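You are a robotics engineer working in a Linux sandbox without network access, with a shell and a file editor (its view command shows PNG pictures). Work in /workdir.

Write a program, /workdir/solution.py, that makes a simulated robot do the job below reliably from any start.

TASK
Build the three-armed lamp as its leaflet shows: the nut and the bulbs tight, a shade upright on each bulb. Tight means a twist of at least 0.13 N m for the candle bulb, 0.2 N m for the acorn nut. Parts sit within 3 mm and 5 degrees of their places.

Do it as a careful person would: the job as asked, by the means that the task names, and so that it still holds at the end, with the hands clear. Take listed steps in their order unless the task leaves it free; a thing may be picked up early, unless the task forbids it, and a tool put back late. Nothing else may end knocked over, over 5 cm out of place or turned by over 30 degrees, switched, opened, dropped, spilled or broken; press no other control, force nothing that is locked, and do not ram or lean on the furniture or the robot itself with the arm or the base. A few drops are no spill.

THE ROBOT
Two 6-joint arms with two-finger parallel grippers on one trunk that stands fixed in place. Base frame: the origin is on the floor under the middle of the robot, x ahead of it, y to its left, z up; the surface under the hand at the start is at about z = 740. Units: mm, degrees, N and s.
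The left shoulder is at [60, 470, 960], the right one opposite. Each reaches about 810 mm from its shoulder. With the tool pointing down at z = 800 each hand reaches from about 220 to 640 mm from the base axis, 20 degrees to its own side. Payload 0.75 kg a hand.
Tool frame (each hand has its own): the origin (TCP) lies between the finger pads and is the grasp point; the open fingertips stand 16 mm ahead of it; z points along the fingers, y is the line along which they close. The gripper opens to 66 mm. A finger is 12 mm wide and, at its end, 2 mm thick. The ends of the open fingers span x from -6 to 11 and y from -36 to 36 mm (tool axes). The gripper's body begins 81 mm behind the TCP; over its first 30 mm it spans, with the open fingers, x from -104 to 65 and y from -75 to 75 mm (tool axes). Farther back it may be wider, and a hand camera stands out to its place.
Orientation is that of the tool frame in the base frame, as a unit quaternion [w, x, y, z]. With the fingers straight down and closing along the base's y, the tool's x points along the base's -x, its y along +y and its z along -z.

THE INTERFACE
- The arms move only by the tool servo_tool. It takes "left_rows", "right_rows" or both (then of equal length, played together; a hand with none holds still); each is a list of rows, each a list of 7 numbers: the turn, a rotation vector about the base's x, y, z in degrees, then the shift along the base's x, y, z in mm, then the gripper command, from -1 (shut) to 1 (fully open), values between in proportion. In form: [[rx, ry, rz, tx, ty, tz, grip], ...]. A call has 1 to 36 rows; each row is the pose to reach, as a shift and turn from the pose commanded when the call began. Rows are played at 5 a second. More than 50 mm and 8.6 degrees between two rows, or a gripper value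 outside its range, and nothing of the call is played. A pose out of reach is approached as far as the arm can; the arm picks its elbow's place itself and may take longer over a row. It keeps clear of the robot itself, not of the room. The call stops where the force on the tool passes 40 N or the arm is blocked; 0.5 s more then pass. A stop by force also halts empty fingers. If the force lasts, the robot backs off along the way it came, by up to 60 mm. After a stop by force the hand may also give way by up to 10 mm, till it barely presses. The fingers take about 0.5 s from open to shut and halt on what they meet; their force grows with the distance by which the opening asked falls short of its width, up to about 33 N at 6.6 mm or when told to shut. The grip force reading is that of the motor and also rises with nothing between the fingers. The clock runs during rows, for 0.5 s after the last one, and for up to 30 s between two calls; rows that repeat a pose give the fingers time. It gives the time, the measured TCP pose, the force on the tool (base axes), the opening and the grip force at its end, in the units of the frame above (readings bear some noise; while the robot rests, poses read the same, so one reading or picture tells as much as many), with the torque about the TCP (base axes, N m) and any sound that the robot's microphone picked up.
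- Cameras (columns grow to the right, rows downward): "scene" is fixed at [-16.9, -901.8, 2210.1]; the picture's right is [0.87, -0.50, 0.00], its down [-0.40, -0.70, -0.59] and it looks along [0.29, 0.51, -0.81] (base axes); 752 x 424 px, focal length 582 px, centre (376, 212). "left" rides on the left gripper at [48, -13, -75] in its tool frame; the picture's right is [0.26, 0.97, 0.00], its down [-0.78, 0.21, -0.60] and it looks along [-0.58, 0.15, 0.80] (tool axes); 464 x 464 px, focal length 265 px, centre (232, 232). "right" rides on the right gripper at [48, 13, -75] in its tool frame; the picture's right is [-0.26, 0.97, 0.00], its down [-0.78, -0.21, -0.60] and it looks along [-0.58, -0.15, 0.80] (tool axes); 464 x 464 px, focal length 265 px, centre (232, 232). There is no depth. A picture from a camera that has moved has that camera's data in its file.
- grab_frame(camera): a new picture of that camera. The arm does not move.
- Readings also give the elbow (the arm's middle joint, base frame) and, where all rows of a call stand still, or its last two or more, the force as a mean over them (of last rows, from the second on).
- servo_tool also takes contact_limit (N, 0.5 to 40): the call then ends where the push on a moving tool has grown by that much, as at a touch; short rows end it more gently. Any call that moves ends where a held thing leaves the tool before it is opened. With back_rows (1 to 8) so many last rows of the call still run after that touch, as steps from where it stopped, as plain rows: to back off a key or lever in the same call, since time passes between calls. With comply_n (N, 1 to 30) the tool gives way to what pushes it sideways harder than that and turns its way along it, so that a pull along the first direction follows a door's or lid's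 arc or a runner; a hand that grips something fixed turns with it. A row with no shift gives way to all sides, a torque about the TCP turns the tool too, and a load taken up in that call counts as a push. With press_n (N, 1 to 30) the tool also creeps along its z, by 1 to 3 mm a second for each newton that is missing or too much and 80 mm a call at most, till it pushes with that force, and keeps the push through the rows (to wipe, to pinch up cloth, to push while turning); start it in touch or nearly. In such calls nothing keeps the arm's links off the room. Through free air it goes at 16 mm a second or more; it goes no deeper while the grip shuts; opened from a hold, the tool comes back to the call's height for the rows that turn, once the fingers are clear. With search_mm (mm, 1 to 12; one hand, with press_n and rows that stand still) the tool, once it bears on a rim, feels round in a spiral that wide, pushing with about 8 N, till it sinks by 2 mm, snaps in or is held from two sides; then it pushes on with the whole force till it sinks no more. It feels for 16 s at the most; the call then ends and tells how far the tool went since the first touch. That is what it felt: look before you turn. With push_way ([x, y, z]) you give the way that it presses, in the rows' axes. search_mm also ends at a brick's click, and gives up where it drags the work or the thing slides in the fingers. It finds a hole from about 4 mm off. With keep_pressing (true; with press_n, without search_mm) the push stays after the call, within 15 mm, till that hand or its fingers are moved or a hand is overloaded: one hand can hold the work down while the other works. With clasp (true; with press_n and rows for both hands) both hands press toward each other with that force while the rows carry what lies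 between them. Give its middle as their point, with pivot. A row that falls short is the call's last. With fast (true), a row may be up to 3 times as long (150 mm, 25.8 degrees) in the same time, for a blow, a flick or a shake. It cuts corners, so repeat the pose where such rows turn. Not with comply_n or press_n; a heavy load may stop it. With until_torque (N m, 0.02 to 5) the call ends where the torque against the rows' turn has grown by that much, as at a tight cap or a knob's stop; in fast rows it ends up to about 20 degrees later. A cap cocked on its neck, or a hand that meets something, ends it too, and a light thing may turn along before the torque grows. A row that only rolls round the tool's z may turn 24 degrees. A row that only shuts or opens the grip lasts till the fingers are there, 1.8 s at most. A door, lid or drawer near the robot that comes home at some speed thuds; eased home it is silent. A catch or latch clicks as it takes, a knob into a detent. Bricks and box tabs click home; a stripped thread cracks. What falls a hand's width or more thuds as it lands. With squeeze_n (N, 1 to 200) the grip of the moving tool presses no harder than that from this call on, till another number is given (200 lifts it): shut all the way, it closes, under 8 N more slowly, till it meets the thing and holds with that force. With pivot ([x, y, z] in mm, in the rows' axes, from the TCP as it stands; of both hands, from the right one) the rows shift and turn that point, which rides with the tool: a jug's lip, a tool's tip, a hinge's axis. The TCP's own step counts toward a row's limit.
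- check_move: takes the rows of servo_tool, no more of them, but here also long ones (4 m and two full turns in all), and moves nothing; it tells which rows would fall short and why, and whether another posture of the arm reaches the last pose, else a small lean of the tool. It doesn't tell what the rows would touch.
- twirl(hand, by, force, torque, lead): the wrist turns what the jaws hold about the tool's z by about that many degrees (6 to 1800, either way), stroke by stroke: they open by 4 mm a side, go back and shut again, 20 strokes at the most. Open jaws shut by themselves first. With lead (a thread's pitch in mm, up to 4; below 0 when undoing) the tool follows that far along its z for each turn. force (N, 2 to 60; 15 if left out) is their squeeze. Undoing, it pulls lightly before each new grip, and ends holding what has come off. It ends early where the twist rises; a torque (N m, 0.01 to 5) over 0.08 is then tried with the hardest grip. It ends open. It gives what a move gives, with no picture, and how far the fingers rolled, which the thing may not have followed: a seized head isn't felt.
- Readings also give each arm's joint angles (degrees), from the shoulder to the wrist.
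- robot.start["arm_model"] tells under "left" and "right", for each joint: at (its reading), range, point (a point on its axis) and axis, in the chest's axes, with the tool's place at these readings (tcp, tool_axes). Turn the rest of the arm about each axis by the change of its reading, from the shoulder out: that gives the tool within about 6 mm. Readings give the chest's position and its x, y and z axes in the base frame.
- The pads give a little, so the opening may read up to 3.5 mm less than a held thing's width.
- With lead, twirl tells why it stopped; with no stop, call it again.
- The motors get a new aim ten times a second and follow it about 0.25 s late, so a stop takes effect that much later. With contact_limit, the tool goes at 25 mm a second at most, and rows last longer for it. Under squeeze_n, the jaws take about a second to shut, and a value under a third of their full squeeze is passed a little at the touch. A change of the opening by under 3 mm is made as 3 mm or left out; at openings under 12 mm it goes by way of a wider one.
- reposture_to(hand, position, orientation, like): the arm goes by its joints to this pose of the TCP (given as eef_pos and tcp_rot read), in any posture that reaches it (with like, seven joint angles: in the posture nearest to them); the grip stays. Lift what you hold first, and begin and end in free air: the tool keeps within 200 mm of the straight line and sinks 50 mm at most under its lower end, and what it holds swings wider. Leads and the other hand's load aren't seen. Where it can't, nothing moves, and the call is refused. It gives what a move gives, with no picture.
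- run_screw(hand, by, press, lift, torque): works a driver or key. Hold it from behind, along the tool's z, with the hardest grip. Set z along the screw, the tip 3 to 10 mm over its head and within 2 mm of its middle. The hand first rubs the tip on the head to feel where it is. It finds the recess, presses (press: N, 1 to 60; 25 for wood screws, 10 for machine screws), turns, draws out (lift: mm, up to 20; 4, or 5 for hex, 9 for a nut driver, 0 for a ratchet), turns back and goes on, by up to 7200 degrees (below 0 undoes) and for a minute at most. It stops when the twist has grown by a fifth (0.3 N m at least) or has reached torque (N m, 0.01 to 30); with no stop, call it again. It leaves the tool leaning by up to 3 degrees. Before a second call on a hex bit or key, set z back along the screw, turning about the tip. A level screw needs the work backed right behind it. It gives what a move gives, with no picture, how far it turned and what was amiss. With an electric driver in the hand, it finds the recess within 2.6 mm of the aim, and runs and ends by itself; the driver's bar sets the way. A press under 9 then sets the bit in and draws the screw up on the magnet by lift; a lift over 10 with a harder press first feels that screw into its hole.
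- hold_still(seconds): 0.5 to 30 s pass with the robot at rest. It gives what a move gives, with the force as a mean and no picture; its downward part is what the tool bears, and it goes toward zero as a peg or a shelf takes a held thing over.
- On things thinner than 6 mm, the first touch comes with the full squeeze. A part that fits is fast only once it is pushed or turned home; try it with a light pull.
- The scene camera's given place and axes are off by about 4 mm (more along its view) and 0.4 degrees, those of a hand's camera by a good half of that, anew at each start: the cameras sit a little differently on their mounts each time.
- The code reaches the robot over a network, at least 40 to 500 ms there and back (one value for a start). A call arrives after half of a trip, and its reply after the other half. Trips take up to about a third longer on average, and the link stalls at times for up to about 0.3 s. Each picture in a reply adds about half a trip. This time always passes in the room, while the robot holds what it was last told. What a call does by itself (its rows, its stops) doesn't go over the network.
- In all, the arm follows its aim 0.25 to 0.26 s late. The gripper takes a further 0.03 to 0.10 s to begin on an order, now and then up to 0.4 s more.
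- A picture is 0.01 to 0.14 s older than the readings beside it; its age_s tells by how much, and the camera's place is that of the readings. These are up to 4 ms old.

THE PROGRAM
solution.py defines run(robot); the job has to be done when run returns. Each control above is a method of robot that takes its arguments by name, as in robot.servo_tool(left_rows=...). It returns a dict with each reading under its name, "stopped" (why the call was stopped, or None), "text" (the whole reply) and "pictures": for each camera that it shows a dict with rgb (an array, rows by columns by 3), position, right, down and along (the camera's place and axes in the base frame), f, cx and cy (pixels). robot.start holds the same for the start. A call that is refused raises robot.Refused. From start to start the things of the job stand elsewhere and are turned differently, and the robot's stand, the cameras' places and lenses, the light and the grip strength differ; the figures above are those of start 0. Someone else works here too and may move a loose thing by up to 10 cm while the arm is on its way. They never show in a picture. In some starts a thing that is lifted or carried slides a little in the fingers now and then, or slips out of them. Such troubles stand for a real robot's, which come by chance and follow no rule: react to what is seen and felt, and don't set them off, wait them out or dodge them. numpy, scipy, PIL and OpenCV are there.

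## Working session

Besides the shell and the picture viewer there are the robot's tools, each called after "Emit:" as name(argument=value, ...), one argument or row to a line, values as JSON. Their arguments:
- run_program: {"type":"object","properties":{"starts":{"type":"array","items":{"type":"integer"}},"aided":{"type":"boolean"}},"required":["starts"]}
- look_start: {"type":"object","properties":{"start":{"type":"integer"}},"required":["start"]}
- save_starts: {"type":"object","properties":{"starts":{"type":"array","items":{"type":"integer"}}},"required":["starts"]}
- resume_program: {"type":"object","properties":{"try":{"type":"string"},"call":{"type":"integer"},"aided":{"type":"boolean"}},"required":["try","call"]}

Start 0 reads:
clock: 0.0
left_eef_pos: [369.7, 194.3, 1023.5]
left_tcp_rot: [-0.007, 0.003, 1.0, 0.006]
left_contact_force: [-0.3, 0.2, -0.1]
left_torque: [-0.02, 0.01, 0.02]
left_grip_width: 66.0
left_grasp_force: 0.0
left_joint angles: [41.7, 11.7, 0.0, 81.9, 0.0, 87.5, 41.3]
left_elbow: [148.9, 390.8, 1241.9]
right_eef_pos: [316.7, -157.7, 1042.5]
right_tcp_rot: [-0.006, -0.002, 1.0, -0.007]
right_contact_force: [0.2, 1.3, 0.7]
right_torque: [0.0, 0.02, 0.01]
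right_grip_width: 66.0
right_grasp_force: 0.1
right_joint angles: [50.6, 9.5, 0.0, 81.3, 0.1, 90.4, 50.4]
right_elbow: [129.0, -385.9, 1246.2]
chest position: [0.0, -0.1, 959.9]
chest axes: [[1.0, 0.0, 0.0], [0.0, 1.0, 0.0], [0.0, 0.0, 1.0]]
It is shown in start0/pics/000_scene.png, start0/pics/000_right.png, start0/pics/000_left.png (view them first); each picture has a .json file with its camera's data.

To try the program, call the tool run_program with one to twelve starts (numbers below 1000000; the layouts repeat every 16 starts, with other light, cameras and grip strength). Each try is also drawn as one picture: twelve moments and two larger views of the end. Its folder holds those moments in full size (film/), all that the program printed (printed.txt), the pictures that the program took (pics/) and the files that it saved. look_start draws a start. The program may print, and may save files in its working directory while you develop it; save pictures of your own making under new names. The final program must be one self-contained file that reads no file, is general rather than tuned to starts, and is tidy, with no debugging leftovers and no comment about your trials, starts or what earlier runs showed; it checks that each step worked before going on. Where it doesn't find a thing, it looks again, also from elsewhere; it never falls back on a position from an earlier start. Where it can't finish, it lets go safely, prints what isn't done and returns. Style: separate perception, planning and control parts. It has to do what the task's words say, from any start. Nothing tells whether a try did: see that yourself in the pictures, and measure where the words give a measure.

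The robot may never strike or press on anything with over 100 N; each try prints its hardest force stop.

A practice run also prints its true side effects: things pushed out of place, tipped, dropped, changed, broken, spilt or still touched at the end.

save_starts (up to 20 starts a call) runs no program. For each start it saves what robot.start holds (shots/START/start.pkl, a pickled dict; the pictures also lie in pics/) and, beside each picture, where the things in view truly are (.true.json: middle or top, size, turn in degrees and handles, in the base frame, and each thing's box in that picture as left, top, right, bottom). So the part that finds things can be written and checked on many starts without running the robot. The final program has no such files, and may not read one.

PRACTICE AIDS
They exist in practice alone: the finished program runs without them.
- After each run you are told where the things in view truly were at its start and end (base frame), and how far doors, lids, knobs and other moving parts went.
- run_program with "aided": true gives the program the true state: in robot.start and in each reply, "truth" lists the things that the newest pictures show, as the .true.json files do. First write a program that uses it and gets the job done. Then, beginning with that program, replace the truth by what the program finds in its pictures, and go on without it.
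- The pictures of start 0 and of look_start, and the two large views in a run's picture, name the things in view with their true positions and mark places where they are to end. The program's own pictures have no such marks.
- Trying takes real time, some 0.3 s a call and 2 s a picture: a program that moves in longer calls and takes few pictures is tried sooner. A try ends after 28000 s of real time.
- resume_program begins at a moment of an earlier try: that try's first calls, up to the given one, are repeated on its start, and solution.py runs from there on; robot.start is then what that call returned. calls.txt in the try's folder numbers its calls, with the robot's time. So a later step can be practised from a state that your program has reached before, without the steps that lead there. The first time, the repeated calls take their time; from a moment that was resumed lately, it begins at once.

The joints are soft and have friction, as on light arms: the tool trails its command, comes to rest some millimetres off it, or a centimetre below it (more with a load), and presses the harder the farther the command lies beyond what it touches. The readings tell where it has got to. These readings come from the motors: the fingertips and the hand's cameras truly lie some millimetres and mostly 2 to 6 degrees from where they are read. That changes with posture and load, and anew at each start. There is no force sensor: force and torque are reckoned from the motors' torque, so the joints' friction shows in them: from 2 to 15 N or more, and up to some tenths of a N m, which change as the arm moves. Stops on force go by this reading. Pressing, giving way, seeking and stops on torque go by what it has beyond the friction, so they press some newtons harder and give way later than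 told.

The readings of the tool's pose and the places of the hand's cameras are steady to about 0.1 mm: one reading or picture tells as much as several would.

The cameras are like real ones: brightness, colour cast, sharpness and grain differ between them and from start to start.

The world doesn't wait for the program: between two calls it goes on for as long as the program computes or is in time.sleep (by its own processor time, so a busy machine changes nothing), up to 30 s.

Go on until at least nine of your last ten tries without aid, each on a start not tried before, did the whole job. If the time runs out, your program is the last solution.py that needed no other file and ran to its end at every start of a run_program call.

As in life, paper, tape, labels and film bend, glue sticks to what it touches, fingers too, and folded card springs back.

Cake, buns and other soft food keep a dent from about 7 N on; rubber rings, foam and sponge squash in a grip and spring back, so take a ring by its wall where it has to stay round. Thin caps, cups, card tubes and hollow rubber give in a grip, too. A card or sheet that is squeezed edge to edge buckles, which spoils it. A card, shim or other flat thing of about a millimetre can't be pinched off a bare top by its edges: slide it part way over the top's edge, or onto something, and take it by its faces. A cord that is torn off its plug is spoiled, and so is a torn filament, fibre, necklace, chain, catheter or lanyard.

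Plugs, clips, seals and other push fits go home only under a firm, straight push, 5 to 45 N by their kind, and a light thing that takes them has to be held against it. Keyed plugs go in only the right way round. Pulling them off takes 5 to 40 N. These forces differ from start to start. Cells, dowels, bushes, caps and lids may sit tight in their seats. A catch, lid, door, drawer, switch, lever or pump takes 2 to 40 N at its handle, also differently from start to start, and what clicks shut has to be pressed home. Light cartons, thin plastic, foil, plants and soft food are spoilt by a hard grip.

```bash
cd /workdir; ls -laR . | head -50; cat start0/pics/*.json; nproc; free -g; python3 -c "import sys,numpy,scipy,cv2,PIL;print(sys.version,numpy.__version__,scipy.__version__,cv2.__version__,PIL.__version__)"
```

```text
.:
total 16
drwxr-xr-x  4 agent agent 4096 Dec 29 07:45 .
drwxr-xr-x 22 root  root  4096 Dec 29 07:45 ..
drwxr-xr-x  2 agent agent 4096 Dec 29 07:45 pics
drwxr-xr-x  3 agent agent 4096 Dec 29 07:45 start0

./pics:
total 8
drwxr-xr-x 2 agent agent 4096 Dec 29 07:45 .
drwxr-xr-x 4 agent agent 4096 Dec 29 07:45 ..

./start0:
total 12
drwxr-xr-x 3 agent agent 4096 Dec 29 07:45 .
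drwxr-xr-x 4 agent agent 4096 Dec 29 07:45 ..
drwxr-xr-x 2 agent agent 4096 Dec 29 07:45 pics

./start0/pics:
total 1104
drwxr-xr-x 2 agent agent   4096 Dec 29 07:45 .
drwxr-xr-x 3 agent agent   4096 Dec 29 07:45 ..
-rw-r--r-- 1 agent agent    194 Jan  1  1970 000_left.json
-rw-r--r-- 1 agent agent 297382 Jan  1  1970 000_left.png
-rw-r--r-- 1 agent agent    199 Jan  1  1970 000_right.json
-rw-r--r-- 1 agent agent 320198 Jan  1  1970 000_right.png
-rw-r--r-- 1 agent agent    197 Jan  1  1970 000_scene.json
-rw-r--r-- 1 agent agent 484454 Jan  1  1970 000_scene.png
{"position": [323.8, 179.9, 1099.2], "right": [-0.2508, 0.9679, 0.016], "down": [0.7863, 0.194, 0.5867], "along": [0.5648, 0.1596, -0.8097], "f": 265.1, "cx": 232.0, "cy": 232.0, "age_s": 0.047}{"position": [269.8, -143.6, 1117.8], "right": [0.2533, 0.9672, -0.0185], "down": [0.7849, -0.1943, 0.5884], "along": [0.5655, -0.1636, -0.8084], "f": 265.1, "cx": 232.0, "cy": 232.0, "age_s": 0.042}{"position": [-16.9, -901.8, 2210.1], "right": [0.8677, -0.4971, 0.0], "down": [-0.4007, -0.6995, -0.5917], "along": [0.2941, 0.5135, -0.8061], "f": 582.5, "cx": 376.0, "cy": 212.0, "age_s": 0.074}2
               total        used        free      shared  buff/cache   available
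Mem:               3           0           3           0           0           3
Swap:              0           0           0
3.13.15 (main, Aug  5 2026, 12:25:43) [GCC 15.3.0] 2.3.5 1.16.1 4.12.0 12.3.0
```

View /workdir/start0/pics/000_scene.png

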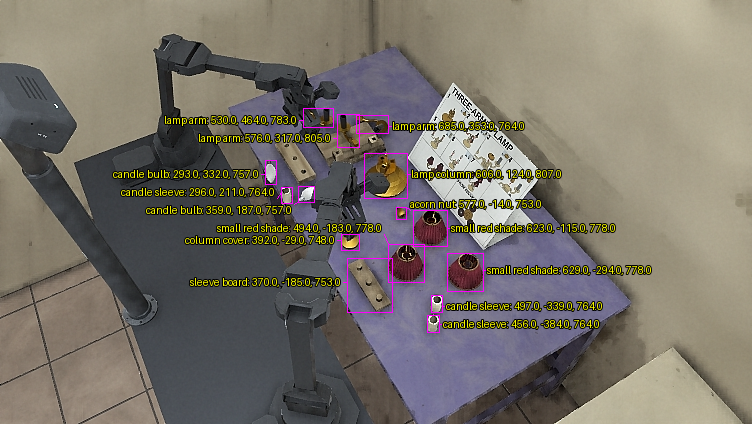

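View /workdir/start0/pics/000_left.png

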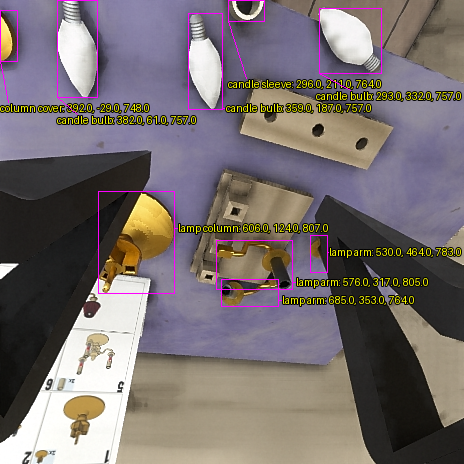

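View /workdir/start0/pics/000_right.png

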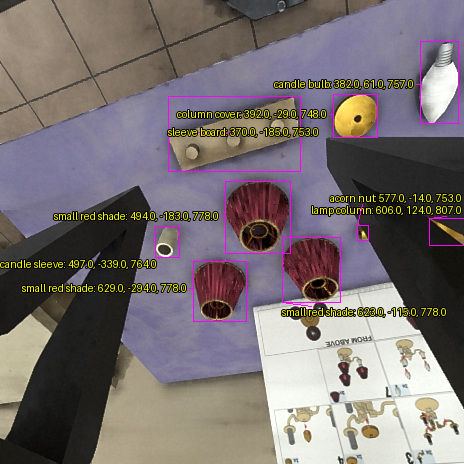

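Emit:
save_starts(
  starts=[0,1,2,3,4,5,6,7,8,9,10,11,12,13,14,15],
)

```text
shots/0: start.pkl, pics/000_scene.true.json, pics/000_right.true.json, pics/000_left.true.json
shots/1: start.pkl, pics/000_scene.true.json, pics/000_right.true.json, pics/000_left.true.json
shots/2: start.pkl, pics/000_scene.true.json, pics/000_right.true.json, pics/000_left.true.json
shots/3: start.pkl, pics/000_scene.true.json, pics/000_right.true.json, pics/000_left.true.json
shots/4: start.pkl, pics/000_scene.true.json, pics/000_right.true.json, pics/000_left.true.json
shots/5: start.pkl, pics/000_scene.true.json, pics/000_right.true.json, pics/000_left.true.json
shots/6: start.pkl, pics/000_scene.true.json, pics/000_right.true.json, pics/000_left.true.json
shots/7: start.pkl, pics/000_scene.true.json, pics/000_right.true.json, pics/000_left.true.json
shots/8: start.pkl, pics/000_scene.true.json, pics/000_right.true.json, pics/000_left.true.json
shots/9: start.pkl, pics/000_scene.true.json, pics/000_right.true.json, pics/000_left.true.json
shots/10: start.pkl, pics/000_scene.true.json, pics/000_right.true.json, pics/000_left.true.json
shots/11: start.pkl, pics/000_scene.true.json, pics/000_right.true.json, pics/000_left.true.json
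shots/12: start.pkl, pics/000_scene.true.json, pics/000_right.true.json, pics/000_left.true.json
shots/13: start.pkl, pics/000_scene.true.json, pics/000_right.true.json, pics/000_left.true.json
shots/14: start.pkl, pics/000_scene.true.json, pics/000_right.true.json, pics/000_left.true.json
shots/15: start.pkl, pics/000_scene.true.json, pics/000_right.true.json, pics/000_left.true.json
```

```bash
cd /workdir; ls -la shots/0 shots/0/pics; cat shots/0/pics/000_scene.true.json; echo; python3 -c "
import pickle
d=pickle.load(open('shots/0/start.pkl','rb'))
for k,v in d.items():
    if k=='pictures':
        for c,p in v.items(): print(c,{kk:(vv if kk!='rgb' else vv.shape) for kk,vv in p.items()})
    else: print(k,repr(v))
"
```

```text
shots/0:
total 2216
drwxr-xr-x  3 agent agent    4096 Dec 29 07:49 .
drwxr-xr-x 18 agent agent    4096 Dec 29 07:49 ..
drwxr-xr-x  2 agent agent    4096 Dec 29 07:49 pics
-rw-r--r--  1 agent agent 2252980 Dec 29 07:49 start.pkl

shots/0/pics:
total 1112
drwxr-xr-x 2 agent agent   4096 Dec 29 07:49 .
drwxr-xr-x 3 agent agent   4096 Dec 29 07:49 ..
-rw-r--r-- 1 agent agent    194 Jan  1  1970 000_left.json
-rw-r--r-- 1 agent agent 298220 Jan  1  1970 000_left.png
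-rw-r--r-- 1 agent agent   2560 Jan  1  1970 000_left.true.json
-rw-r--r-- 1 agent agent    199 Jan  1  1970 000_right.json
-rw-r--r-- 1 agent agent 321427 Jan  1  1970 000_right.png
-rw-r--r-- 1 agent agent   2575 Jan  1  1970 000_right.true.json
-rw-r--r-- 1 agent agent    197 Jan  1  1970 000_scene.json
-rw-r--r-- 1 agent agent 479977 Jan  1  1970 000_scene.png
-rw-r--r-- 1 agent agent   2752 Jan  1  1970 000_scene.true.json
{"time_s": 0.0, "things": [{"name": "lamp column", "centre": [606.0, 124.0, 807.0], "size": [140.0, 140.0, 133.0], "yaw": -113.0, "tilt": 0, "foot_top_z": [740.0, 873.0], "box": [364, 153, 407, 198]}, {"name": "lamp arm", "centre": [530.0, 464.0, 783.0], "size": [120.0, 46.0, 89.0], "yaw": -55.0, "tilt": 4, "foot_top_z": [735.0, 832.0], "box": [303, 108, 333, 127]}, {"name": "candle sleeve", "centre": [296.0, 211.0, 764.0], "size": [28.0, 27.0, 48.0], "yaw": -42.0, "tilt": 0, "foot_top_z": [740.0, 788.0], "box": [281, 187, 292, 203]}, {"name": "small red shade", "centre": [623.0, -115.0, 778.0], "size": [104.0, 104.0, 75.0], "yaw": -82.0, "tilt": 0, "foot_top_z": [740.0, 815.0], "box": [413, 210, 447, 246]}, {"name": "lamp arm", "centre": [576.0, 317.0, 805.0], "size": [120.0, 46.0, 89.0], "yaw": 88.0, "tilt": 1, "foot_top_z": [759.0, 851.0], "box": [337, 114, 359, 147]}, {"name": "candle sleeve", "centre": [456.0, -384.0, 764.0], "size": [28.0, 27.0, 48.0], "yaw": 7.0, "tilt": 0, "foot_top_z": [740.0, 788.0], "box": [427, 315, 439, 332]}, {"name": "small red shade", "centre": [629.0, -294.0, 778.0], "size": [104.0, 104.0, 75.0], "yaw": 100.0, "tilt": 0, "foot_top_z": [740.0, 815.0], "box": [447, 253, 483, 291]}, {"name": "lamp arm", "centre": [685.0, 353.0, 764.0], "size": [120.0, 46.0, 89.0], "yaw": -56.0, "tilt": 60, "foot_top_z": [720.0, 807.0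], "box": [356, 115, 388, 133]}, {"name": "candle sleeve", "centre": [497.0, -339.0, 764.0], "size": [28.0, 27.0, 48.0], "yaw": -107.0, "tilt": 0, "foot_top_z": [740.0, 788.0], "box": [431, 295, 442, 312]}, {"name": "small red shade", "centre": [494.0, -183.0, 778.0], "size": [104.0, 104.0, 75.0], "yaw": -180.0, "tilt": 0, "foot_top_z": [740.0, 815.0], "box": [388, 244, 424, 282]}, {"name": "column cover", "centre": [392.0, -29.0, 748.0], "size": [52.0, 49.0, 16.0], "yaw": -32.0, "tilt": 0, "foot_top_z": [740.0, 756.0], "box": [341, 234, 359, 250]}, {"name": "candle bulb", "centre": [382.0, 61.0, 757.0], "size": [35.0, 35.0, 90.0], "yaw": -60.0, "tilt": 103, "foot_top_z": [725.0, 789.0]}, {"name": "candle bulb", "centre": [293.0, 332.0, 757.0], "size": [35.0, 35.0, 90.0], "yaw": -178.0, "tilt": 96, "foot_top_z": [731.0, 783.0], "box": [265, 160, 276, 184]}, {"name": "candle bulb", "centre": [359.0, 187.0, 757.0], "size": [35.0, 35.0, 90.0], "yaw": -37.0, "tilt": 103, "foot_top_z": [725.0, 789.0], "box": [298, 186, 314, 202]}, {"name": "acorn nut", "centre": [577.0, -14.0, 753.0], "size": [26.0, 26.0, 36.0], "yaw": 85.0, "tilt": 90, "foot_top_z": [740.0, 766.0], "box": [396, 207, 406, 219]}, {"name": "sleeve board", "centre": [370.0, -185.0, 753.0], "size": [170.0, 50.0, 26.0], "yaw": -90.0, "tilt": 0, "foot_top_z": [740.0, 766.0], "box": [347, 258, 392, 312]}]}
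stopped None
text 'clock: 0.0\nleft_eef_pos: [369.7, 194.3, 1023.5]\nleft_tcp_rot: [-0.007, 0.003, 1.0, 0.006]\nleft_contact_force: [-0.3, 0.2, -0.1]\nleft_torque: [-0.02, 0.01, 0.02]\nleft_grip_width: 66.0\nleft_grasp_force: 0.0\nleft_joint angles: [41.7, 11.7, 0.0, 81.9, 0.0, 87.5, 41.3]\nleft_elbow: [148.9, 390.8, 1241.9]\nright_eef_pos: [316.7, -157.7, 1042.5]\nright_tcp_rot: [-0.006, -0.002, 1.0, -0.007]\nright_contact_force: [0.2, 1.3, 0.7]\nright_torque: [0.0, 0.02, 0.01]\nright_grip_width: 66.0\nright_grasp_force: 0.1\nright_joint angles: [50.6, 9.5, 0.0, 81.3, 0.1, 90.4, 50.4]\nright_elbow: [129.0, -385.9, 1246.2]\nchest position: [0.0, -0.1, 959.9]\nchest axes: [[1.0, 0.0, 0.0], [0.0, 1.0, 0.0], [0.0, 0.0, 1.0]]'
clock 0.0
left_eef_pos [369.7, 194.3, 1023.5]
left_tcp_rot [-0.007, 0.003, 1.0, 0.006]
left_contact_force [-0.3, 0.2, -0.1]
left_torque [-0.02, 0.01, 0.02]
left_grip_width 66.0
left_grasp_force 0.0
left_joint angles [41.7, 11.7, 0.0, 81.9, 0.0, 87.5, 41.3]
left_elbow [148.9, 390.8, 1241.9]
right_eef_pos [316.7, -157.7, 1042.5]
right_tcp_rot [-0.006, -0.002, 1.0, -0.007]
right_contact_force [0.2, 1.3, 0.7]
right_torque [0.0, 0.02, 0.01]
right_grip_width 66.0
right_grasp_force 0.1
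right_joint angles [50.6, 9.5, 0.0, 81.3, 0.1, 90.4, 50.4]
right_elbow [129.0, -385.9, 1246.2]
chest position [0.0, -0.1, 959.9]
chest axes [[1.0, 0.0, 0.0], [0.0, 1.0, 0.0], [0.0, 0.0, 1.0]]
scene {'position': array([ -16.9, -901.8, 2210.1]), 'right': array([ 0.8677, -0.4971,  0.    ]), 'down': array([-0.4007, -0.6995, -0.5917]), 'along': array([ 0.2941,  0.5135, -0.8061]), 'f': 582.5, 'cx': 376.0, 'cy': 212.0, 'age_s': 0.074, 'rgb': (424, 752, 3)}
right {'position': array([ 269.8, -143.6, 1117.8]), 'right': array([ 0.2533,  0.9672, -0.0185]), 'down': array([ 0.7849, -0.1943,  0.5884]), 'along': array([ 0.5655, -0.1636, -0.8084]), 'f': 265.1, 'cx': 232.0, 'cy': 232.0, 'age_s': 0.042, 'rgb': (464, 464, 3)}
left {'position': array([ 323.8,  179.9, 1099.2]), 'right': array([-0.2508,  0.9679,  0.016 ]), 'down': array([0.7863, 0.194 , 0.5867]), 'along': array([ 0.5648,  0.1596, -0.8097]), 'f': 265.1, 'cx': 232.0, 'cy': 232.0, 'age_s': 0.047, 'rgb': (464, 464, 3)}
arm_model {'left': {'at': [41.66, 11.68, 0.0, 81.92, 0.03, 87.55, 41.34], 'range': [[-175.0, 175.0], [-104.0, 70.0], [0.0, 0.0], [2.0, 178.0], [-175.0, 175.0], [-105.0, 126.0], [-175.0, 175.0]], 'point': [[60.0, 470.0, -48.0], [60.0, 470.0, 0.0], [60.0, 470.0, 0.0], [148.9, 390.9, 281.7], [298.1, 258.2, 269.2], [372.6, 191.8, 262.9], [371.0, 193.2, 158.2]], 'axis': [[0.0, 0.0, -1.0], [0.6648, 0.7471, 0.0], [0.0, 0.0, 0.0], [0.6648, 0.7471, 0.0], [-0.7456, 0.6634, 0.0628], [0.6647, 0.7471, -0.0005], [0.0153, -0.0129, 0.9998]], 'slides': [False, False, False, False, False, False, False], 'tcp': [369.6, 194.4, 63.2], 'tool_axes': [[-0.9999, 0.0047, 0.0145], [0.0049, 0.9999, 0.0129], [-0.0145, 0.0129, -0.9998]]}, 'right': {'at': [50.57, 9.47, 0.0, 81.3, 0.07, 90.36, 50.35], 'range': [[-175.0, 175.0], [-104.0, 70.0], [0.0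, 0.0], [2.0, 178.0], [-175.0, 175.0], [-105.0, 126.0], [-175.0, 175.0]], 'point': [[60.0, -470.0, -48.1], [60.0, -470.0, 0.0], [60.0, -470.0, 0.0], [128.7, -386.5, 286.1], [255.7, -232.0, 283.4], [319.2, -154.8, 282.1], [317.8, -156.3, 177.3]], 'axis': [[0.0, 0.0, 1.0], [-0.7724, 0.6352, 0.0], [0.0, 0.0, 0.0], [-0.7724, 0.6352, 0.0], [0.6351, 0.7723, -0.0135], [-0.7724, 0.6352, 0.0012], [-0.0135, -0.0146, -0.9998]], 'slides': [False, False, False, False, False, False, False], 'tcp': [316.6, -157.7, 82.4], 'tool_axes': [[-0.9999, -0.0029, 0.0128], [-0.003, 0.9999, -0.0145], [-0.0127, -0.0146, -0.9998]]}}
```

```bash
cd /workdir; mkdir -p v; python3 -c "
from PIL import Image
im=Image.open('shots/0/pics/000_scene.png').crop((220,40,640,400)).resize((1680,1440),Image.LANCZOS); im.save('v/a.png')
W=Image.new('RGB',(4*460,4*380))
for i in range(16):
    im=Image.open(f'shots/{i}/pics/000_scene.png').crop((180,20,640,400))
    W.paste(im,((i%4)*460,(i//4)*380))
W.save('v/b.png')
"
```

```text
(no output)
```

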